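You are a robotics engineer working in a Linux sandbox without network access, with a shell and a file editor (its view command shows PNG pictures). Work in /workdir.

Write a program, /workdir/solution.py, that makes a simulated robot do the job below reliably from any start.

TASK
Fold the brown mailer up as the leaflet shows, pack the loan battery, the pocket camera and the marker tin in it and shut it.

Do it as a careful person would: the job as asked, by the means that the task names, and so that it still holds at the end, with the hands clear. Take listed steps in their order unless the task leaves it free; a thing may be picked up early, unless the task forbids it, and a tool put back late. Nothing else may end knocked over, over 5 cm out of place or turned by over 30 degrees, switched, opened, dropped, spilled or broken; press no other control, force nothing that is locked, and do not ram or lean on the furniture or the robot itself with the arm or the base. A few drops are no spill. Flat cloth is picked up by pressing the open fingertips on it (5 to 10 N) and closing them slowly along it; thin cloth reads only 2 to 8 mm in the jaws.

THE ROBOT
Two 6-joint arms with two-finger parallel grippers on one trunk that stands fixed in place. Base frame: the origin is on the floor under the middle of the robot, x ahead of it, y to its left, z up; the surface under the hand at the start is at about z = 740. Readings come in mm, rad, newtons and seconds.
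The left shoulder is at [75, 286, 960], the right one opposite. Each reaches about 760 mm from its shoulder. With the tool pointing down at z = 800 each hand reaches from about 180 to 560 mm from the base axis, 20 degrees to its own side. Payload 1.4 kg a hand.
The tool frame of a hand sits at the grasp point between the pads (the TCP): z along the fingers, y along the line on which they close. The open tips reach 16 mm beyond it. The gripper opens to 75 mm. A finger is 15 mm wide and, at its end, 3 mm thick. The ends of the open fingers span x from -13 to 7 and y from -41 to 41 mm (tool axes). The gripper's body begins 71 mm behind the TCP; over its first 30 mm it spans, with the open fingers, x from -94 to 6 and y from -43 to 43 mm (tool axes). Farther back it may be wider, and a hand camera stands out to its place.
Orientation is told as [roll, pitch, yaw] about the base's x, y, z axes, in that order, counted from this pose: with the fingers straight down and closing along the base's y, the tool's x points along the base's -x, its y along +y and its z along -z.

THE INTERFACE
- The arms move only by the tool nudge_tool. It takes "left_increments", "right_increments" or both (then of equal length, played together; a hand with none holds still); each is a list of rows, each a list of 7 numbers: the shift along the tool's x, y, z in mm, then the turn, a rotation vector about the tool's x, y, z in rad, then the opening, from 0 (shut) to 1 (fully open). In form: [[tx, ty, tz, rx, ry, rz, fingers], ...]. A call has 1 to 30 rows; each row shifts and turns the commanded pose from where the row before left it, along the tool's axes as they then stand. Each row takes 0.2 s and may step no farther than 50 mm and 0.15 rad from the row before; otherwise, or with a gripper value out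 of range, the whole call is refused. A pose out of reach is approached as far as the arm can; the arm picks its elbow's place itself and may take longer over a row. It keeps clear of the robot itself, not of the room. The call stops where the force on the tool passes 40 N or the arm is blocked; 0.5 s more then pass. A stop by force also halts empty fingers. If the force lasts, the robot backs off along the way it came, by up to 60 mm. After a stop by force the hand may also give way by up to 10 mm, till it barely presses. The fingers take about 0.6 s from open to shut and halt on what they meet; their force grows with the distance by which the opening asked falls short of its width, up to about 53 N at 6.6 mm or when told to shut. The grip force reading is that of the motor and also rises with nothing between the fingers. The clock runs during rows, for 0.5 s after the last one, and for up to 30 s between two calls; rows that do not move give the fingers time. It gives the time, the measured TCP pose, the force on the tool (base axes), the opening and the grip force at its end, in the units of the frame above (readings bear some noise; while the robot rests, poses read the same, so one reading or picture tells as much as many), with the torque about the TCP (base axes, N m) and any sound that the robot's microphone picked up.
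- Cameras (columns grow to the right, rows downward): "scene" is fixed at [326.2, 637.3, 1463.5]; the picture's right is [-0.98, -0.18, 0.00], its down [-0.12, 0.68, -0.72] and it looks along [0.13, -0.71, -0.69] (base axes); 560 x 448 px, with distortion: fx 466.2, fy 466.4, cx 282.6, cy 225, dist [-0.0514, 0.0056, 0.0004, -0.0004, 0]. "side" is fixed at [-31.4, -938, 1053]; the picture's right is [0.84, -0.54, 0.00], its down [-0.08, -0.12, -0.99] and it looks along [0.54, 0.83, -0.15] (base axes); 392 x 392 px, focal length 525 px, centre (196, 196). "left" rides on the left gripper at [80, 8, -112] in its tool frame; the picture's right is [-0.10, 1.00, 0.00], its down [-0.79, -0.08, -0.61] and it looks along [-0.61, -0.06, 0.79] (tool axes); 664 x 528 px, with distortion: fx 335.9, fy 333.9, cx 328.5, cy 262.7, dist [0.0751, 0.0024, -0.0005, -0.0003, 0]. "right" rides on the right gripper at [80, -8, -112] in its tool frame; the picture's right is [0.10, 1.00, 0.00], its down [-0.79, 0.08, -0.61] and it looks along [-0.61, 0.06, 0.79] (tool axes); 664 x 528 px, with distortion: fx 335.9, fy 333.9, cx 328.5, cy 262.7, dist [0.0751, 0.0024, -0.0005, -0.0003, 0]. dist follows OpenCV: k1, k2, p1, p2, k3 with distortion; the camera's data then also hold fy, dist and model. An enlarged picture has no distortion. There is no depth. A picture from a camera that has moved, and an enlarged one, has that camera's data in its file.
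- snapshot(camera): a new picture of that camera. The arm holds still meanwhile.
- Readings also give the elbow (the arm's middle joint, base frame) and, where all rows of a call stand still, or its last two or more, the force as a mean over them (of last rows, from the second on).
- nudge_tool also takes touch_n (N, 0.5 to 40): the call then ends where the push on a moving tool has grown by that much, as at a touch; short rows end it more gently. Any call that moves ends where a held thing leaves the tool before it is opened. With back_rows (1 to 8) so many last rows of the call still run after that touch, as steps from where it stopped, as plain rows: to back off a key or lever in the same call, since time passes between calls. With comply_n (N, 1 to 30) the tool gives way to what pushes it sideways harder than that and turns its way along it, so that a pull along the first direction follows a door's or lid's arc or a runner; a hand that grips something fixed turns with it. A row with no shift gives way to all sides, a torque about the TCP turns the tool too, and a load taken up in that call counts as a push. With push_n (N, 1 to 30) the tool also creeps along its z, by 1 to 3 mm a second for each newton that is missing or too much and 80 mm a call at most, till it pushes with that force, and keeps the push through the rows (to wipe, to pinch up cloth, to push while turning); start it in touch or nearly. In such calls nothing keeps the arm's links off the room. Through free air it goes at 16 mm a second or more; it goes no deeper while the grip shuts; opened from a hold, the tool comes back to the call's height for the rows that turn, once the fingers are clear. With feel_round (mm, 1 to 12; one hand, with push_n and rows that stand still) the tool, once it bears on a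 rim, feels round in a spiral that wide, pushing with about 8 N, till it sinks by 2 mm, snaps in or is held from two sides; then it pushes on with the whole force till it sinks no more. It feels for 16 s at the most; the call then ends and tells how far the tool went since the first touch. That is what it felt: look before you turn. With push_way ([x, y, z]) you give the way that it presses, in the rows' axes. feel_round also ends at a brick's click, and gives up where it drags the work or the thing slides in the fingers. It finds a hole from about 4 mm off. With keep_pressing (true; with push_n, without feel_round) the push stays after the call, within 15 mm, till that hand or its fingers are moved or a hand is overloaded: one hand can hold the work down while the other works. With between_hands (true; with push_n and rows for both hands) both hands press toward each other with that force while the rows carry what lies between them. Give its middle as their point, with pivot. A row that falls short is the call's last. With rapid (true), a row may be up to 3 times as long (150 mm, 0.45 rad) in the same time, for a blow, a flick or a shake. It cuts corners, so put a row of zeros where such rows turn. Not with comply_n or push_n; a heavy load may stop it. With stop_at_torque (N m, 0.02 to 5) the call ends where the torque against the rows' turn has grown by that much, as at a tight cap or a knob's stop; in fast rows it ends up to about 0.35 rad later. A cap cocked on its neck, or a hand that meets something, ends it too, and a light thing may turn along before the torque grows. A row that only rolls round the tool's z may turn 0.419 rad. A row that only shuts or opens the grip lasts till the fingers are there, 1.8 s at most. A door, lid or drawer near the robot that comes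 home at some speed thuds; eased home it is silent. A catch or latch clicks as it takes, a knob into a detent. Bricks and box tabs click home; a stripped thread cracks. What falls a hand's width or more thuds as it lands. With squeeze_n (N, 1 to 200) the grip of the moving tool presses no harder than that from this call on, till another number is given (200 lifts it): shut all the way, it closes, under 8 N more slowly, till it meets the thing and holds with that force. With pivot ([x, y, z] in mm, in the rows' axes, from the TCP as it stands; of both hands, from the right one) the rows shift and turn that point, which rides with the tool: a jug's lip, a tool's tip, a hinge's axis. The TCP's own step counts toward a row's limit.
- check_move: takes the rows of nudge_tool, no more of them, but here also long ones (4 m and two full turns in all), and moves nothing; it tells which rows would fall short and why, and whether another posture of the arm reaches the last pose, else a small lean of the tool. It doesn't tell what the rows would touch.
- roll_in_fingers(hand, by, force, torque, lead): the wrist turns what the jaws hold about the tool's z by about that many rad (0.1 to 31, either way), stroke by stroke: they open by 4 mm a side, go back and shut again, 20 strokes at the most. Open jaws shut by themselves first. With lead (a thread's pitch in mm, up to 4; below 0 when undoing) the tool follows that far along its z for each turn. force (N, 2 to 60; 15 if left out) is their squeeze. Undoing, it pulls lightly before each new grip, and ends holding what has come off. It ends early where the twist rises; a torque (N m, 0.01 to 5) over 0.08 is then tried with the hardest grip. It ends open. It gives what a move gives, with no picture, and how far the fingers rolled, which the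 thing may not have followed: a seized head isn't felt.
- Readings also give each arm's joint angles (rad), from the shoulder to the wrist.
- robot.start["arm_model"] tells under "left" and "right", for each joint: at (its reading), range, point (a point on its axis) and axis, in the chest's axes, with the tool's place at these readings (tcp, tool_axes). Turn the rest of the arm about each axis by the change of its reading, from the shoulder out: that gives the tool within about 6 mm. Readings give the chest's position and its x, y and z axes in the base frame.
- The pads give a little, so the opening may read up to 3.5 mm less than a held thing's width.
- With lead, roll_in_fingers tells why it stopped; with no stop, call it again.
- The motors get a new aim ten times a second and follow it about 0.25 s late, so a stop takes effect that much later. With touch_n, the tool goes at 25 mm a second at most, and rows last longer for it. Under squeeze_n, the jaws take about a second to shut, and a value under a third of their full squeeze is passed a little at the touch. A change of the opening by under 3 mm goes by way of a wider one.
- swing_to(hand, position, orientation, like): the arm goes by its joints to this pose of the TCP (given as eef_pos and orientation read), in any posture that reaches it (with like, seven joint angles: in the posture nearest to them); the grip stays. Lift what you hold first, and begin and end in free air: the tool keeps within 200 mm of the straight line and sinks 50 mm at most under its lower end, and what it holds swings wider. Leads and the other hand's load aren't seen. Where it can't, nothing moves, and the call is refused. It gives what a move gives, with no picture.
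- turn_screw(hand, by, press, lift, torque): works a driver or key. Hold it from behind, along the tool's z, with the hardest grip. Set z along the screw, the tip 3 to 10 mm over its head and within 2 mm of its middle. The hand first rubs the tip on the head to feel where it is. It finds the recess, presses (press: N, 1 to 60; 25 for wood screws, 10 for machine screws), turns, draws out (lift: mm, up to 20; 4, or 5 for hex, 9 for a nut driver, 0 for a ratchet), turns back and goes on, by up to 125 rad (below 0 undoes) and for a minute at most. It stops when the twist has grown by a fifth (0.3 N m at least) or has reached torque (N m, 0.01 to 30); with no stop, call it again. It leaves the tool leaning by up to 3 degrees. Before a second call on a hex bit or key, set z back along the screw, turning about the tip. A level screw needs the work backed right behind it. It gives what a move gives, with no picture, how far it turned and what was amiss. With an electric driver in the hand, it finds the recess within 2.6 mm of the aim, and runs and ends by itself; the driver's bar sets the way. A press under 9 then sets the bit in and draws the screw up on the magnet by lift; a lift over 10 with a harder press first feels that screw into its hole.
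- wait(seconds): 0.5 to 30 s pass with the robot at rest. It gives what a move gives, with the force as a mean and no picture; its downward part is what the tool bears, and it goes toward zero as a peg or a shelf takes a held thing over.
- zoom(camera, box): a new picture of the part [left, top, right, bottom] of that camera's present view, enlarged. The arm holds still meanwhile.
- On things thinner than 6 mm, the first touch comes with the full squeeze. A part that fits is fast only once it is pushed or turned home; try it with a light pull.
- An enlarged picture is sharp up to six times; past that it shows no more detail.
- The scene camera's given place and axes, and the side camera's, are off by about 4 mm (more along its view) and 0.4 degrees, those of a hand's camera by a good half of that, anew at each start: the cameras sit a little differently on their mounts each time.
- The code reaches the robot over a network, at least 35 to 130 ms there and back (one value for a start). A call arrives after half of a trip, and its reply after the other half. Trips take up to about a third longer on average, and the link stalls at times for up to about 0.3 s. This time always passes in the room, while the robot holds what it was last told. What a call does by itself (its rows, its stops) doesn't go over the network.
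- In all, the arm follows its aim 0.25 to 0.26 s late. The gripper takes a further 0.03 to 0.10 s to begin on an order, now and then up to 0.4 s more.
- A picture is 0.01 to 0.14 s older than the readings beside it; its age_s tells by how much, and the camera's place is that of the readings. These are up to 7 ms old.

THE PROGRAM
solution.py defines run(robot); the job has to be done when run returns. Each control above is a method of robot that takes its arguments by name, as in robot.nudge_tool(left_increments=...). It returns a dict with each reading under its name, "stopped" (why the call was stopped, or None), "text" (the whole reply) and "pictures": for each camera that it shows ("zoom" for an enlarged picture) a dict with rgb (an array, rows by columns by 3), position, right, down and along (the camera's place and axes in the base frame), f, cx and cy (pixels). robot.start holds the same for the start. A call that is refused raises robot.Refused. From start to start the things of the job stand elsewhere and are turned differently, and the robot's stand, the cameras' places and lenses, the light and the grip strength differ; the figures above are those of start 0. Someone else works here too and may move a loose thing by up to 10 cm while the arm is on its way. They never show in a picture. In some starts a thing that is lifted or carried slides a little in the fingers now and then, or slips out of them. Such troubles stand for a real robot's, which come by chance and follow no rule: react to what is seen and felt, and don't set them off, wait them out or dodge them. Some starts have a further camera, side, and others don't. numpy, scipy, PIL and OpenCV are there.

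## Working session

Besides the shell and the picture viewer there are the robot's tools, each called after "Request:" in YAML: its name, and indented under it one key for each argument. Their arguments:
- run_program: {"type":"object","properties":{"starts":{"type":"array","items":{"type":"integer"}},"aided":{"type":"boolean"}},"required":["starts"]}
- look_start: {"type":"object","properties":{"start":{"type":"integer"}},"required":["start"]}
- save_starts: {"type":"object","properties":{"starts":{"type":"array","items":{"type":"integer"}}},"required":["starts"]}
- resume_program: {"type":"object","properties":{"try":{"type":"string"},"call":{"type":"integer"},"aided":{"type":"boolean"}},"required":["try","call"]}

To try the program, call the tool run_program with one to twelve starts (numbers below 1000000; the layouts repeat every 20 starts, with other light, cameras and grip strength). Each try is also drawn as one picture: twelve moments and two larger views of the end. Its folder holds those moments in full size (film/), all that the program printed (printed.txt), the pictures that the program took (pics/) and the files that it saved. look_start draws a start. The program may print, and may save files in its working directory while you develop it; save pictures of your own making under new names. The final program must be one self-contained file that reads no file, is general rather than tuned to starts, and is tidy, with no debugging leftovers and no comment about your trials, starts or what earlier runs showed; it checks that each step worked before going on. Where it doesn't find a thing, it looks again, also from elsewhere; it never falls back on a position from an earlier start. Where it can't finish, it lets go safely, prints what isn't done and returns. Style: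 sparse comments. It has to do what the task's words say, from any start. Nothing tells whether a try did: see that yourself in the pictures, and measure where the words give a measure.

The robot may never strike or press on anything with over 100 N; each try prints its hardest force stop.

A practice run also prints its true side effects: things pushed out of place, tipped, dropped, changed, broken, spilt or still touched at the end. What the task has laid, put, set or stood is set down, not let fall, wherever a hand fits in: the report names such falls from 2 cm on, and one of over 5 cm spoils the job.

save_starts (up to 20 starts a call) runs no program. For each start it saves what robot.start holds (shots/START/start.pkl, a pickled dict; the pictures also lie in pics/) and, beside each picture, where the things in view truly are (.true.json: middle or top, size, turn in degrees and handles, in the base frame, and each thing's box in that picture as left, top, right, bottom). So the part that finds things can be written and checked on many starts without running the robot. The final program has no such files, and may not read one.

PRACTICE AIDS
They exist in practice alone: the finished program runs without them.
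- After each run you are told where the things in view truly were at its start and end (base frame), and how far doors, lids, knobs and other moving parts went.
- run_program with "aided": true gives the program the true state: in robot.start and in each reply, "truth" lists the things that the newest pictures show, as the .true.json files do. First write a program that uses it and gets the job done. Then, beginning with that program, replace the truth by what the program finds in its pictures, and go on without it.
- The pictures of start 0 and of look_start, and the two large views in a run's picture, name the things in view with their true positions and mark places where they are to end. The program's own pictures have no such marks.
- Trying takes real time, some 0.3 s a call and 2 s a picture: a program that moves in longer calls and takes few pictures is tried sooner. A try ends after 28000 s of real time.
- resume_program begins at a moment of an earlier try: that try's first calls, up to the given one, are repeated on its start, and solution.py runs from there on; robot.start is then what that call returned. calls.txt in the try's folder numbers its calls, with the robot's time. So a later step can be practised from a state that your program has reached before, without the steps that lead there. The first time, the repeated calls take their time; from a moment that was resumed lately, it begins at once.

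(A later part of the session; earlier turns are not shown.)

View /workdir/pics/m.png

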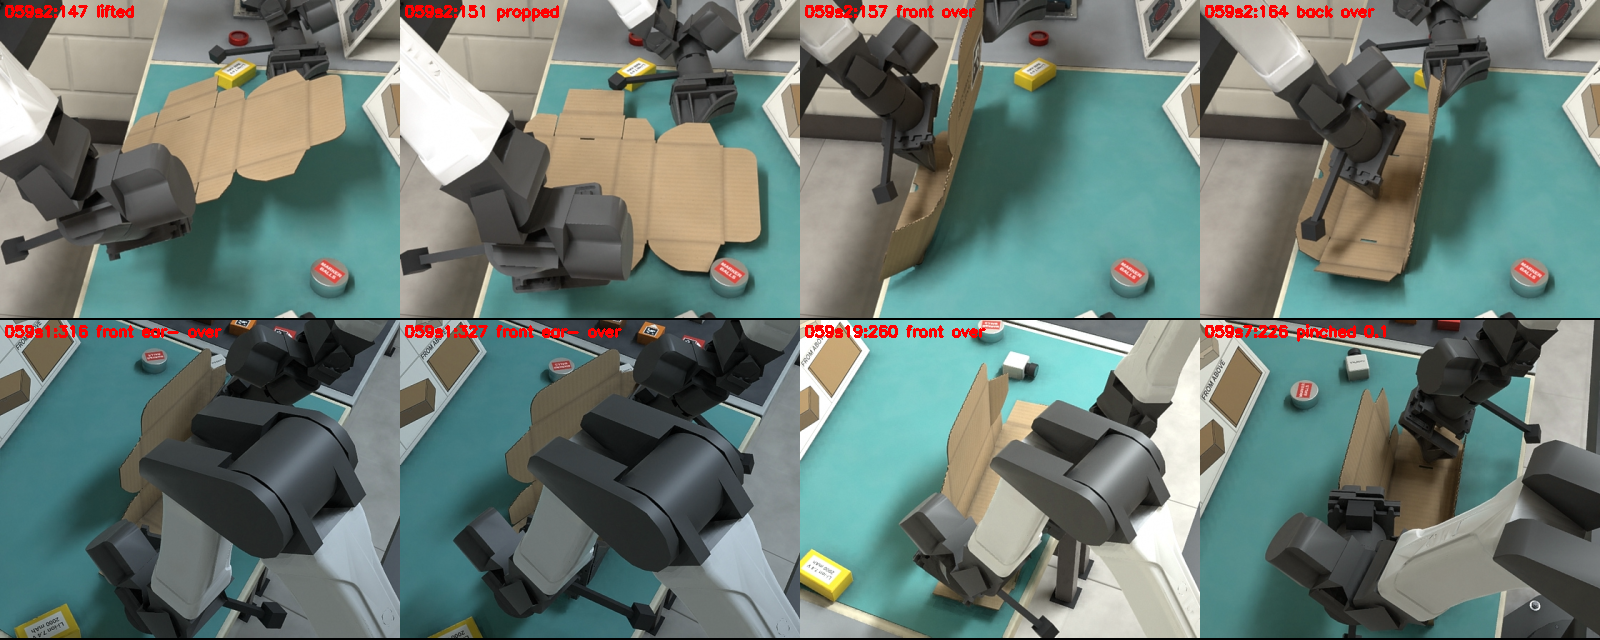

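```bash
cd /workdir/dev; ls; wc -l [a-k]_*.py devtools.py; cat a_kin.py b_model.py
```

```text
__pycache__
a_kin.py
att.py
b_model.py
build.py
c1.py
c2.py
c2b.py
c3.py
c4.py
c5.py
c_vision.py
d_rig.py
devtools.py
dry.py
e1.py
e_setup.py
ed1.py
f_track.py
fit_004_start1.pkl
fit_004_start16.pkl
g_bench.py
geo.py
h_items.py
i_fold.py
it1.py
it2.py
j_shut.py
k_job.py
kin0.py
lag.py
lag2.py
lag3.py
lag4.py
lag5.py
lib.py
low.npy
mont.py
nt.py
off.py
old
p2.py
p3.py
p4.py
p5.py
pr.py
q.py
rho.py
rig0.py
s1.py
s2.py
s3.py
s4.py
sets.pkl
t1.py
t2.py
t3.py
t4.py
t5.py
t6.py
t7.py
t8.py
t9.py
tr.py
x1.py
x10.py
x11.py
x12.py
x2.py
x3.py
x4.py
x5.py
x6.py
x7.py
x8.py
x9.py
   153 a_kin.py
    77 b_model.py
   167 c_vision.py
   233 d_rig.py
    77 e_setup.py
   156 f_track.py
   246 g_bench.py
   357 h_items.py
   340 i_fold.py
    96 j_shut.py
   132 k_job.py
   134 devtools.py
  2168 total
import itertools

import numpy as np
import cv2
from scipy.optimize import least_squares
from scipy.spatial.distance import cdist
from scipy.spatial.transform import Rotation

HANDS = ('left', 'right')
SIDE = {'left': 1, 'right': -1}
TABLE = 740.0
UP = np.array([0.0, 0.0, 1.0])
DOWN_AXES = np.diag([-1.0, 1.0, -1.0])
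JOINT_ZERO = np.array([0, 0, 1, 1, 1, 0]) * np.pi / 2
STIFFNESS = np.array([80.0, 80, 80, 10, 10, 10])
JOINT_LOW = np.array([-2.583, -1.535, 0.035, -1.535, 0.035, -2.059])
JOINT_HIGH = np.array([3.019, 2.059, 3.054, 1.535, 3.106, 2.059])


# ---------------------------------------------------------------- geometry

def vec(*a):
    return np.array(a, float)


def unit(v):
    v = np.asarray(v, float)
    return v / np.linalg.norm(v)


def rot(v):
    return cv2.Rodrigues(np.asarray(v, float).reshape(3))[0]


def rotvec(R):
    return Rotation.from_matrix(R).as_rotvec()


def pose(R=None, p=None):
    T = np.eye(4)
    if R is not None:
        T[:3, :3] = R
    if p is not None:
        T[:3, 3] = p
    return T


def inv(T):
    return pose(T[:3, :3].T, -T[:3, :3].T @ T[:3, 3])


def apply(T, p):
    return np.asarray(p, float) @ T[:3, :3].T + T[:3, 3]


def about(point, turn):
    R = rot(turn)
    return pose(R, point - R @ np.asarray(point, float))


def nudged(x):
    return pose(rot(x[3:6]), x[:3])


def difference(T):
    return np.r_[T[:3, 3], cv2.Rodrigues(T[:3, :3])[0].ravel()]


def shifted(T, d):
    return pose(T[:3, :3], T[:3, 3] + d)


def planar(x, y, yaw, z=TABLE):
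    return pose(rot([0, 0, yaw]), [x, y, z])


def yaw_of(T):
    return float(np.arctan2(T[1, 0], T[0, 0]))


def wrap(a):
    return (a + np.pi) % (2 * np.pi) - np.pi


def blend(A, B, t):
    return pose(A[:3, :3] @ rot(t * rotvec(A[:3, :3].T @ B[:3, :3])), A[:3, 3] + t * (B[:3, 3] - A[:3, 3]))


def gap(A, B):
    return np.linalg.norm(A[:3, 3] - B[:3, 3]), np.linalg.norm(rotvec(A[:3, :3].T @ B[:3, :3]))


# ---------------------------------------------------------------- arm kinematics

def joint_axes(hand):
    s = SIDE[hand]
    return np.array([[0, 0, -s], [0, 1, 0], [0, 1, 0], [0, 1, 0], [s, 0, 0], [0, 0, s]], float)


def chain(hand, q, base=np.zeros(6), longer=(0, 0)):
    """Frames of the six joints and of the tool."""
    offsets = ([0, 0, 0], [20, 0, 0], [0, 0, 264 + longer[0]], [245 + longer[1], 0, 60], [0, 0, -74], [0, 0, 0])
    T, frames = shifted(nudged(base), [60, 300 * SIDE[hand], 960]), []
    for offset, turn in zip(offsets, joint_axes(hand) * (q - JOINT_ZERO)[:, None]):
        T = T @ pose(rot(turn), offset)
        frames.append(T)
    return frames + [T @ pose(DOWN_AXES, [-44, 0, -166.3])]


def forward(hand, q):
    return chain(hand, q)[-1]


def jacobian(hand, q, point):
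    """How a point of the tool moves with each joint, in mm a radian."""
    frames = chain(hand, q)
    at = apply(frames[-1], point)
    return np.column_stack([np.cross(F[:3, :3] @ axis, at - F[:3, 3]) for F, axis in zip(frames, joint_axes(hand))])


def weight_torques(q):
    """Rough torques of the arm's own weight, in N m."""
    forearm, wrist = q[1] + q[2] - np.pi / 2, q[1] + q[2] + q[3] - np.pi
    hand = -1.3 * np.sin(wrist) + 0.1 * np.cos(wrist)
    elbow = hand + 4.7 * np.cos(forearm) + 1.3 * np.sin(forearm)
    return vec(0, elbow + 7.8 * np.sin(q[1]), elbow, hand, -0.55 * np.cos(wrist) * (q[4] - np.pi / 2), 0)


def inverse(hand, T):
    """Joint angles for a tool pose, and their least distance from a limit (below 0: out of reach)."""
    s = SIDE[hand]
    w = apply(T, [-44, 0, -166.3]) - [60, 300 * s, 960]
    heading = np.arctan2(w[1], w[0])
    R = rot([0, 0, -heading]) @ T[:3, :3] @ DOWN_AXES
    side = -np.arcsin(np.clip(R[1, 2], -1, 1))
    pitch = np.arctan2(R[0, 2], R[2, 2])
    roll = np.arctan2(R[1, 0], R[1, 1])
    r, h = np.hypot(w[0], w[1]) - 20 + 74 * np.sin(pitch), w[2] + 74 * np.cos(pitch)
    a, b, d = 264.0, np.hypot(245, 60), np.hypot(r, h)
    bend = np.arccos(np.clip((d * d - a * a - b * b) / (2 * a * b), -1, 1))
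    q1 = np.arctan2(r, h) - np.arctan2(b * np.sin(bend), a + b * np.cos(bend))
    q2 = bend + np.arctan2(60, 245)
    q = vec(-s * heading, q1, q2, wrap(pitch - q1 - q2 + np.pi), np.pi / 2 + s * side, s * roll)
    return q, min((q - JOINT_LOW).min(), (JOINT_HIGH - q).min(), (a + b - 4 - d) / 100)


def joints_of(reply, hand):
    return np.delete(np.array(reply[hand + '_joint angles'], float), 2)


def reading_of(reply, hand):
    return pose(Rotation.from_euler('xyz', reply[hand + '_orientation']).as_matrix() @ DOWN_AXES,
                reply[hand + '_eef_pos'])


# ---------------------------------------------------------------- the mailer
# Mailer frame: origin on the table under the middle of the base, u along the front wall, v toward the lid.
# A panel on the +u side is named with '+', its mirror image with '-'.

CARD = 1.6


def symmetric(half):
    return half + [(-u, v) for u, v in half[::-1]]


def make_panels():
    ear = [(93.4, 53.2), (136, 53.2), (140.5, 58), (140.5, 85), (116, 99.5), (93.4, 101)]
    middle = {
        'base': (None, (0, 0), (1, 0), symmetric([(95.7, -51), (95.7, 51)])),
        'front': ('base', (0, -51), (-1, 0), symmetric([(5, -93), (9, -96.5), (10.5, -102.7), (93.4, -102.7), (93.4, -51)])),
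        'back': ('base', (0, 51), (1, 0), symmetric([(93.4, 51), (93.4, 102.8)])),
        'lid': ('back', (0, 102.8), (1, 0), symmetric([(87.4, 102.8), (87.4, 202.2)])),
        'tuck': ('lid', (0, 202.2), (1, 0), symmetric([(83.3, 202.2), (83.3, 231), (81, 239), (74, 246.5), (65, 248.9)]))}
    sides = {
        'front ear': ('front', 93.4, [(u, -v) for u, v in ear[::-1]]),
        'back ear': ('back', 93.4, ear),
        'outer': ('base', 95.7, [(95.7, -51.6), (147.7, -51.6), (147.7, 51.6), (95.7, 51.6)]),
        'top': ('outer', 147.7, [(147.7, -48.7), (152.6, -48.5), (152.6, 48.5), (147.7, 48.7)]),
        'inner': ('top', 152.6, [(152.6, -48.5), (203.3, -45.4), (203.3, 45.4), (152.6, 48.5)]),
        'wing': ('lid', 87.4, [(87.4, 104), (96, 106), (107, 113), (116, 123), (124, 134), (131.4, 147), (131.4, 182),
                               (87.4, 197.6)])}
    panels = {name: (parent, vec(*at, CARD / 2), vec(*axis, 0), np.array(outline, float))
              for name, (parent, at, axis, outline) in middle.items()}
    for s, mark in ((1, '+'), (-1, '-')):
        for name, (parent, u, outline) in sides.items():
            panels[name + mark] = (parent + mark if parent in sides else parent, vec(s * u, 0, CARD / 2), vec(0, -s, 0),
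                                   (np.array(outline, float) * [s, 1])[::s])
    return panels


PANELS = make_panels()


def panel_frames(angles):
    """Where each panel lies in the mailer frame, given the crease angles in degrees."""
    frames = {}
    for name, (parent, at, axis, _) in PANELS.items():
        frames[name] = np.eye(4) if parent is None else frames[parent] @ about(at, axis * np.radians(angles.get(name, 0)))
    return frames


def edge_samples(outline, step):
    points, normals = [], []
    for a, b in zip(outline, np.roll(outline, -1, 0)):
        length = np.linalg.norm(b - a)
        if length > 8:
            d = (b - a) / length
            n = max(1, int((length - 5) / step))
            for t in 2.5 + (np.arange(n) + 0.5) / n * (length - 5):
                points.append([*(a + d * t), 0])
                normals.append([d[1], -d[0], 0])
    return np.array(points), np.array(normals)


def inside(outline, p):
    a, b = outline[:, None], np.roll(outline, -1, 0)[:, None]
    rise = b[..., 1] - a[..., 1]
    cross = a[..., 0] + (p[:, 1] - a[..., 1]) * (b[..., 0] - a[..., 0]) / np.where(rise == 0, 1e-9, rise)
    return (((a[..., 1] > p[:, 1]) != (b[..., 1] > p[:, 1])) & (p[:, 0] < cross)).sum(0) % 2 == 1


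def blank_rim():
    parts = [edge_samples(panel[3], 5) for panel in PANELS.values()]
    points, normals = (np.vstack(x) for x in zip(*parts))
    free = ~np.any([inside(panel[3], points + k * normals) for panel in PANELS.values() for k in (1, 6)], 0)
    return points[free] + [0, 0, CARD], normals[free]


RIM, RIM_NORMALS = blank_rim()
```

```bash
cd /workdir/dev; cat d_rig.py g_bench.py
```

```text
# ---------------------------------------------------------------- the two arms

class Unfinished(Exception):
    """The job cannot be finished."""


class Mishap(Exception):
    """A step went wrong; it may be tried again."""


# An arm's errors: joint offsets, tool, base, link lengths, sag under its weight, play in the first joint.
ERROR_SPREAD = np.r_[[0.02, 0.02, 0.02, 0.05, 0.05, 0.05], [1.5] * 3, [0.004] * 3, [5, 5, 3, 0.008, 0.008, 1e-4], [1.5] * 2,
                     [0.001, 0.002, 0.004, 0.004], 0.001]
ERROR_USUAL = np.r_[np.zeros(6), -1, np.zeros(13), [0.0005, 0.002, 0.004, 0.001], -0.0015]
SLACK = np.radians([0.15, 0.32, 0.3, 0.24, 0.22, 0.21])
TIP = vec(0, 0, 15.6)
FREE = np.zeros(3)


class Arm:
    """One arm's command and its calibration. Poses are true poses in the base frame unless named otherwise."""
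    contact = TIP
    lost = False
    trims = 0

    def __init__(self, hand, start):
        self.hand = hand
        self.command = reading_of(start, hand)
        self.mount = inv(self.command) @ View(start['pictures'][hand]).given
        self.error = ERROR_USUAL.copy()
        self.lead = np.zeros(6)
        self.trim = np.zeros(6)
        self.aim = self.q = joints_of(start, hand)
        self.grip = 1.0
        self.push = np.zeros(3)

    def true(self, q, error=None, way=0.0):
        e = self.error if error is None else error
        sag = np.r_[e[24] * way, e[20:24] * (weight_torques(q) - [0, 9, 4, 0, 0, 0])[1:5], 0]
        return chain(self.hand, q + e[:6] + sag, e[12:18], e[18:20])[-1] @ nudged(e[6:12])

    def solve(self, T):
        """Joint readings for a pose, and their margin to the limits."""
        q = inverse(self.hand, T)[0] - self.error[:6]
        for _ in range(3):
            q, margin = inverse(self.hand, T @ inv(self.true(q)) @ forward(self.hand, q))
        return q, margin

    @property
    def way(self):
        return self.lead[0] / SLACK[0]

    @property
    def pose(self):
        return self.true(self.q, way=self.way)

    @property
    def target(self):
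        return self.true(self.aim)

    def row(self, T, grip, push):
        """The nudge row to a pose. Each joint's aim leads by its friction, and by what the push at the tips needs."""
        q = self.solve(T)[0]
        self.lead = np.clip(self.lead + 2 * (q - self.aim), -SLACK, SLACK)
        give = push @ jacobian(self.hand, q, self.contact) / 1000 / STIFFNESS
        command = forward(self.hand, np.clip(q + self.lead + self.trim + give, JOINT_LOW, JOINT_HIGH))
        step = inv(self.command) @ command
        shift, turn = step[:3, 3], rotvec(step[:3, :3])
        share = min(1.0, 49 / (np.linalg.norm(shift) + 1e-9), 0.148 / (np.linalg.norm(turn) + 1e-9))
        self.command = self.command @ pose(rot(share * turn), share * shift)
        self.aim, self.grip, self.push = q, grip, push
        return [float(x) for x in (*(share * shift), *(share * turn), np.clip(grip, 0, 1))]


class Rig:
    def __init__(self, robot):
        self.robot = robot
        self.reply = robot.start
        self.arms = {hand: Arm(hand, robot.start) for hand in HANDS}
        self.gains = {}
        self.sightings, self.places = [], []
        self.clicks = 0
        self.scene = View(robot.start['pictures']['scene']).given
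        self.scene_error = np.eye(4)

    def __getitem__(self, hand):
        return self.arms[hand]

    def read(self, reply):
        self.reply = reply
        self.clicks += 'click' in str(reply.get('heard'))
        for hand, arm in self.arms.items():
            arm.q = (joints_of(reply, hand) + inverse(hand, reading_of(reply, hand))[0]) / 2

    def play(self, paths, **options):
        """Runs lists of (pose, opening, push), one a row."""
        count = max(len(path) for path in paths.values())
        for first in range(0, count, 30):
            rows = {hand + '_increments': [self[hand].row(*path[min(i, len(path) - 1)])
                                           for i in range(first, min(count, first + 30))]
                    for hand, path in paths.items()}
            self.read(self.robot.nudge_tool(**rows, **options))
            for hand, arm in self.arms.items():
                arm.lost |= hand + ' hand out of reach' in self.reply['text']
            if self.reply['stopped']:
                for hand, arm in self.arms.items():
                    arm.command, arm.aim = reading_of(self.reply, hand), arm.q
                    arm.lead, arm.push, arm.lost = np.zeros(6), FREE, True
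                raise Mishap(self.reply['stopped'])

    def wait(self, seconds):
        self.read(self.robot.wait(seconds=seconds))

    def settle(self, hand):
        """In free air: brings the arm to where it was sent, and trims its command by what the readings show."""
        arm = self[hand]
        for _ in range(4):
            goal = arm.target
            distance = gap(goal, arm.pose)[0]
            loaded = arm.grip == 0 and self.width(hand) > 10
            if not arm.lost and distance < (12 if loaded else 6):
                if not loaded:
                    arm.trim = arm.trim + (arm.aim - arm.q) * max(0.15, 1 / (arm.trims + 2))
                    arm.trims += 1
                return
            note('settle', hand, arm.lost, round(distance, 1))
            arm.command = forward(hand, arm.q + arm.lead + arm.trim)
            arm.aim, arm.lost, arm.trims = arm.q, False, 0
            self.move(hand, goal)
        if gap(arm.target, arm.pose)[0] > 15:
            raise Mishap('the arm does not get there')

    def line(self, hand, *stops, step=25, turn=0.11):
        """Straight legs through the stops. A stop is a pose, an opening, a push, or a tuple of those."""
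        arm = self[hand]
        now, path = [arm.grip, arm.push, arm.target], []
        for stop in stops:
            new = list(now)
            for part in stop if isinstance(stop, tuple) else (stop,):
                new[np.ndim(part)] = part
            distance, angle = gap(now[2], new[2])
            n = int(np.ceil(max(distance / step, angle / turn, abs(new[0] - now[0]) * 3, np.linalg.norm(new[1] - now[1]) / 4, 0.5)))
            path += [(blend(now[2], new[2], t), now[0] + (new[0] - now[0]) * t, now[1] + (new[1] - now[1]) * t)
                     for t in np.arange(1, n + 1) / n]
            now = new
        return path

    def sweep(self, hand, goal, grip=None, start=None):
        """A path that is straight in the joint angles."""
        arm = self[hand]
        a, b = arm.aim if start is None else arm.solve(start)[0], arm.solve(goal)[0]
        fine = [arm.true(q) for q in np.linspace(a, b, 9)]
        steps = np.array([gap(A, B) for A, B in zip(fine, fine[1:])])
        n = int(np.ceil(8 * (steps / [38, 0.125]).max() + 0.01))
        return [(arm.true(q), arm.grip if grip is None else grip, FREE) for q in np.linspace(a, b, n + 1)[1:]]

    def move(self, hand, *stops, **pace):
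        self.play({hand: self.line(hand, *stops, **pace)})

    def force(self, hand):
        return np.array(self.reply[hand + '_contact_force'], float)

    def width(self, hand):
        return self.reply[hand + '_grip_width']

    def grasp(self, hand, squeeze):
        """Shuts the fingers where they are; returns the width of what they hold."""
        self.play({hand: [(self[hand].target, 0.0, FREE)] * 6}, squeeze_n=squeeze)
        return self.width(hand)

    def look(self, camera, spot=None, radius=None):
        """A picture of a camera; of the scene camera also one that is enlarged round a spot."""
        if spot is None:
            picture = self.robot.snapshot(camera=camera)['pictures'][camera]
        else:
            whole = View(self.robot.start['pictures'][camera], self.scene_error @ self.scene)
            size = vec(*whole.rgb.shape[1::-1]) - 1
            half = size * min(0.5, radius * whole.focal[0] / np.linalg.norm(spot - whole.place[:3, 3]) / size[1])
            middle = np.clip(whole.project(spot), half, size - half)
            picture = self.robot.zoom(camera=camera, box=np.r_[middle - half, middle + half].tolist())['pictures']['zoom']
        if camera not in self.gains:
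            self.gains[camera] = colour_gains(View(picture))
        view = View(picture, None, self.gains[camera])
        view.place = self[camera].pose @ self[camera].mount if camera in HANDS else self.scene_error @ view.given
        return view

    def calibrate(self, blank):
        """Fits the arms' errors and the blank's places to all sightings; returns its newest place."""
        n, places = len(ERROR_SPREAD), self.places + [blank]
        noise = np.diag(np.r_[np.full(3, 0.4), np.full(3, 0.0015)] ** 2)

        def place(index, y):
            return places[index] @ planar(*(y * [8, 8, 0.016]), 0)

        def miss(sighting, y):
            hand, q, way, index, seen, _ = sighting
            camera = self[hand].true(q, ERROR_USUAL + y[:n] * ERROR_SPREAD, way) @ self[hand].mount
            return difference(inv(camera) @ place(index, y[n:]) @ inv(seen))
        x = np.r_[np.concatenate([(self[hand].error - ERROR_USUAL) / ERROR_SPREAD for hand in HANDS]), np.zeros(3 * len(places))]
        for turn in range(5):
            normal, slope, sizes = np.eye(len(x)), x.copy(), []
            for sighting in self.sightings:
                own = np.r_[HANDS.index(sighting[0]) * n + np.arange(n), 2 * n + 3 * sighting[3] + np.arange(3)]
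                r = miss(sighting, x[own])
                J = np.column_stack([miss(sighting, x[own] + d) - r for d in 0.01 * np.eye(n + 3)]) / 0.01
                weight = np.linalg.inv(sighting[5] + noise)
                sizes.append(np.sqrt(r @ weight @ r / 6))
                weight /= 1 + (sizes[-1] / 3) ** 2 if turn > 1 else 1
                normal[np.ix_(own, own)] += J.T @ weight @ J
                slope[own] += J.T @ weight @ r
            x -= np.linalg.solve(normal, slope)
        for hand, y in zip(HANDS, x[:2 * n].reshape(2, n)):
            self[hand].error = ERROR_USUAL + y * ERROR_SPREAD
        note('misfit', len(sizes), np.sort(sizes))
        self.places = [place(i, y) for i, y in enumerate(x[2 * n:].reshape(-1, 3))]
        return self.places[-1]


def tool_axes(z, x):
    z = unit(z)
    x = unit(np.asarray(x, float) - z * np.dot(x, z))
    return np.column_stack([x, np.cross(z, x), z])


def leaning(heading, lean, twist=0.0):
    """Tool axes, in degrees: the fingers lean toward a heading; untwisted, the camera trails that heading."""
    return rot([0, 0, np.radians(heading)]) @ rot([0, -np.radians(lean), 0]) @ rot([0, 0, np.radians(twist)]) @ DOWN_AXES


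def parked(hand):
    return pose(leaning(0, 0), [290, 330 * SIDE[hand], 960])


# ---------------------------------------------------------------- working at the mailer
# Side s is +1 for the right hand, which works at +u, and -1 for the left. Moves are written for the right hand
# and mirrored for the left. An attitude is (heading, lean, twist) in degrees; heading 0 points along v, 90 along -u.

HAND = {1: 'right', -1: 'left'}


def way(angle):
    return vec(np.cos(np.radians(angle)), np.sin(np.radians(angle)))


def shut_fingers():
    """Points on the outside of the shut fingers, in the tool frame."""
    z = np.r_[15.6, 14, np.arange(12, -58, -2.0)]
    back = np.interp(-z, [-15.6, -12, 10, 40, 58], [-6, -10, -32, -62, -90])
    half = np.interp(-z, [-15.6, -12, 10, 40, 58], [2.4, 3.8, 7.7, 20, 30])
    return np.vstack([np.column_stack([6 + t * (back - 6), s * half, z]) for t in np.linspace(0, 1, 6) for s in (1, -1)])


FINGERS = shut_fingers()
PAD = vec(4, 0, 15.6)
MARK = {1: '+', -1: '-'}


class Bench:
    def __init__(self, rig, place):
        self.rig, self.place, self.home = rig, place, place
        self.angles = dict.fromkeys(NAMES[1:], 0.0)
        self.locked = []
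        self.holds = {}
        self.things = {}

    def tip(self, s, point, attitude, contact=TIP):
        heading, lean, twist, outward = (*attitude, 0)[:4]
        R = self.place[:3, :3] @ rot([0, s * np.radians(outward), 0]) @ leaning(90 + s * heading, lean, s * twist)
        return pose(R, apply(self.place, np.multiply(point, [s, 1, 1])) - R @ np.multiply(contact, [1, s, 1]))

    def behind(self, s, panel, angles, spot, attitude, force=0.0, fixed='base', face=-1):
        """The pose and push with which the shut fingers bear on a panel's outer face, their tip behind a spot of it."""
        frames = panel_frames(angles)
        F = self.place @ inv(frames[fixed]) @ frames[panel]
        T = self.tip(s, (0, 0, 0), attitude)
        T = shifted(T, apply(F, [s * spot[0], spot[1], CARD / 2]) - apply(T, TIP))
        points = apply(inv(F) @ T, FINGERS)
        depth = (-face * (points[inside(PANELS[panel][3], points), 2] - CARD / 2)).max() + CARD / 2
        return shifted(T, face * depth * F[:3, 2]), -face * force * F[:3, 2]

    def push(self, s, *force):
        return self.place[:3, :3] @ np.multiply(force, [s, 1, 1])

    def reached(self, s, contact=TIP):
        return apply(inv(self.place) @ self.rig[HAND[s]].pose, np.multiply(contact, [1, s, 1])) * [s, 1, 1]

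    def go(self, s, *stops, **pace):
        self.rig.move(HAND[s], *stops, **pace)

    def bring(self, s, T, grip=None, above=30, clear=110):
        """Takes a hand over the top to a pose; it travels at the given height above the table at least."""
        rig, hand = self.rig, HAND[s]
        grip = rig[hand].grip if grip is None else grip
        self.holds.pop(s, None)
        now, over = rig[hand].target, shifted(T, above * UP)
        up, down = (shifted(X, max(0, TABLE + clear - X[2, 3]) * UP) for X in (now, over))
        path = rig.line(hand, FREE, up)
        if rig[hand].lost:
            rig.play({hand: path})
            rig.settle(hand)
            path = []
        rig.play({hand: path + rig.sweep(hand, down, grip, up) + [(X, grip, FREE) for X in between(down, over, 25)]})
        rig.settle(hand)
        if above:
            rig.move(hand, T, step=12)

    def shift(self, s, *by, **pace):
        self.holds.pop(s, None)
        self.go(s, FREE, shifted(self.rig[HAND[s]].target, self.push(s, *by)), **pace)

    def hold(self, s, spot, attitude, clear=110, grip=0.0):
        """Presses the card down with the fingertips."""
        if self.holds.get(s) != spot:
            self.bring(s, self.tip(s, (*spot, CARD + 1.0), attitude, PAD), grip, 15, clear)
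            self.go(s, -15 * UP)
            self.holds[s] = spot
            note('hold', s, self.reached(s, PAD) - [*spot, CARD])

    def pinch(self, s, squeeze=40):
        """Shuts the fingers on card."""
        width = self.rig.grasp(HAND[s], squeeze)
        show(self, 'pinched %.1f' % width)
        if width < 0.5:
            raise Mishap('the fingers missed the card')

    def watch(self, s, attitude=(62, 36, 0), distance=340):
        """Takes a hand out of the way, to where its camera has the mailer in view."""
        arm = self.rig[HAND[s]]
        R = leaning(s * attitude[0], *attitude[1:])
        T = pose(R, np.clip(self.place[:3, 3], (370, -60, 0), (450, 60, TABLE)) + [10, 15 * s, 50]
                 - R @ (distance * unit([-0.36, 0, 1]) + arm.mount[:3, 3]))
        if gap(T, arm.target)[0] > 25:
            self.bring(s, T, 1.0, 0, 130)

    def park(self):
        self.holds = {}
        self.rig.play({hand: self.rig.sweep(hand, parked(hand)) for hand in HANDS})
        for hand in HANDS:
            self.rig.settle(hand)

    def let_go(self):
        """Draws both hands back along their fingers, opening them a little first if they pinch."""
        self.holds = {}
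        for s, hand in HAND.items():
            arm = self.rig[hand]
            if self.reached(s)[2] < 230:
                grip = min(1.0, self.rig.width(hand) / 75 + 0.15) if self.rig.width(hand) > 0.5 else 0.0
                try:
                    self.go(s, FREE, grip, shifted(arm.target @ pose(p=[0, 0, -55]), 15 * UP), step=12)
                except Mishap:
                    pass

    def inspect(self, ranges={}):
        """Measures the mailer anew; creases named in ranges may have come to lie anywhere in them."""
        free = [s for s in HAND if s not in self.holds]
        try:
            for s in sorted(free, key=lambda s: self.reached(s)[0]):
                self.watch(s)
        except Mishap:
            self.let_go()
            self.park()
        views = [self.rig.look('scene', apply(self.place, [0, 30, 40]), 230)] + [self.rig.look(HAND[s]) for s in free]
        self.place, self.angles, errors = track(views, self.place, self.angles, ranges, self.locked)

    def ensure(self, what, done, act, ranges, tries=3, needed=True):
        """Acts till the measured crease angles say that it is done."""
        for _ in range(tries):
            if done(self.angles):
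                return
            note('STEP', what)
            try:
                realign(self)
                act()
            except Mishap as mishap:
                print('While trying to ' + what + ':', mishap)
                self.let_go()
            self.inspect(ranges)
        if needed and not done(self.angles):
            raise Unfinished('could not ' + what)


def between(A, B, step):
    n = int(np.ceil(gap(A, B)[0] / step))
    return [blend(A, B, (i + 1) / n) for i in range(n)]


def heading_to(hand, p):
    return np.degrees(np.arctan2(p[1] - 300 * SIDE[hand], p[0] - 60))


def distance_to(hand, p):
    return np.hypot(p[0] - 60, p[1] - 300 * SIDE[hand])


# ---------------------------------------------------------------- sliding the blank

BLANK_MIDDLE = vec(0, 50, 0)
DRAG_SPOTS = [vec(s * u, v, CARD) for s in (1, -1) for u, v in ((178, 0), (122, 0), (60, -77), (115, -72), (115, 75), (105, 165), (50, 222))]


def on_the_way(start, goal, t):
    """The blank's pose part of the way to a goal, turning about its middle."""
    a, b = apply(start, BLANK_MIDDLE), apply(goal, BLANK_MIDDLE)
    yaw = yaw_of(start) + t * wrap(yaw_of(goal) - yaw_of(start))
    return planar(*(a + t * (b - a))[:2], yaw) @ pose(p=-BLANK_MIDDLE)


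def drag_lean(hand, p):
    return np.interp(distance_to(hand, p), (240, 330, 455, 575), (-12, 0, 0, 38))


def drag_pose(hand, p):
    R = leaning(heading_to(hand, p), drag_lean(hand, p))
    return pose(R, p - R @ PAD)


def drag_room(left, right, edge):
    """How much room two pressing fingertips have to spare, in mm."""
    spare = [left[1] - right[1] - 130, np.linalg.norm(left - right) - 220]
    for hand, p in zip(HANDS, (left, right)):
        ahead, aside = way(heading_to(hand, p))
        camera = p[0] - way(drag_lean(hand, p)) @ (106, 155) * ahead - 24 * abs(aside)
        spare += [p[0] - edge - 25, 575 - distance_to(hand, p), distance_to(hand, p) - 235, p[0] - 235, camera - 172]
    return min(spare)


def outward_room(hand, track):
    """Fingers that lean ever farther while they push outward dig in; so far out they may only come nearer."""
    far = distance_to(hand, np.transpose(track))
    return np.where(far - np.minimum.accumulate(far) > 12, 460 - far, np.inf)


def plan_drag(start, goal, edge):
    """The two spots that carry the blank farthest toward the goal, and the share of the way."""
    shares, best = np.linspace(0, 1, 21), (0, 0, None)
    tracks = [[apply(on_the_way(start, goal, t), spot) for t in shares] for spot in DRAG_SPOTS]
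    for a, left in zip(DRAG_SPOTS, tracks):
        for b, right in zip(DRAG_SPOTS, tracks):
            room = [drag_room(p, q, edge) for p, q in zip(left, right)]
            room = np.minimum.accumulate(np.minimum(room, np.minimum(outward_room('left', left), outward_room('right', right))))
            if room[0] > 0:
                last = (room > 0).sum() - 1
                best = max(best, (shares[last], min(room[last], 40) + np.linalg.norm(a - b) / 5, (a, b)), key=lambda x: x[:2])
    return best[2], best[0]


def drag(bench, goal, edge, press=4.5, friction=0.75):
    """Presses two fingertips on the blank and slides it toward the goal; they slip a little, so they aim beyond it."""
    rig, start = bench.rig, bench.place
    goal = on_the_way(start, goal, 1.08)
    spots, share = plan_drag(start, goal, edge)
    if not share:
        raise Unfinished('the blank cannot be reached with both hands')

    def tracks(count):
        return np.array([[apply(on_the_way(start, goal, t), spot) for t in np.linspace(0, share, count)] for spot in spots])
    points = tracks(int(np.linalg.norm(np.diff(tracks(41), axis=1), axis=2).sum(1).max() / 14) + 3)
    steps = np.diff(points, axis=1)
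    pushes = steps / np.maximum(np.linalg.norm(steps, axis=2), 2)[..., None] * friction * press - press * UP
    first = {hand: drag_pose(hand, p) for hand, p in zip(HANDS, points[:, 0])}
    bench.park()
    rig.play({hand: rig.sweep(hand, shifted(first[hand], 70 * UP), 0.0) for hand in HANDS})
    rig.play({hand: rig.line(hand, shifted(first[hand], 15 * UP), first[hand], -press * UP, step=14) for hand in HANDS})
    try:
        for i in range(0, steps.shape[1], 10):
            rig.play({hand: [(drag_pose(hand, p), 0.0, f) for p, f in zip(P[i + 1:i + 11], F[i:i + 10])]
                      for hand, P, F in zip(HANDS, points, pushes)})
            if max(gap(rig[hand].pose, rig[hand].target)[0] for hand in HANDS) > 25:
                break
    finally:
        ends = np.array([apply(rig[hand].pose, PAD) for hand in HANDS])
        done = np.linalg.norm(points - ends[:, None], axis=2).sum(0).argmin() / steps.shape[1]
        bench.place = on_the_way(start, goal, 0.9 * share * done)
        note('drag', spots, share, done, ends - points[:, -1])
    lifted = {hand: shifted(drag_pose(hand, vec(*p[:2], TABLE)), 70 * UP) for hand, p in zip(HANDS, ends)}
    rig.play({hand: rig.line(hand, (shifted(lifted[hand], -66 * UP), FREE), lifted[hand]) for hand in HANDS})
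    bench.park()
```

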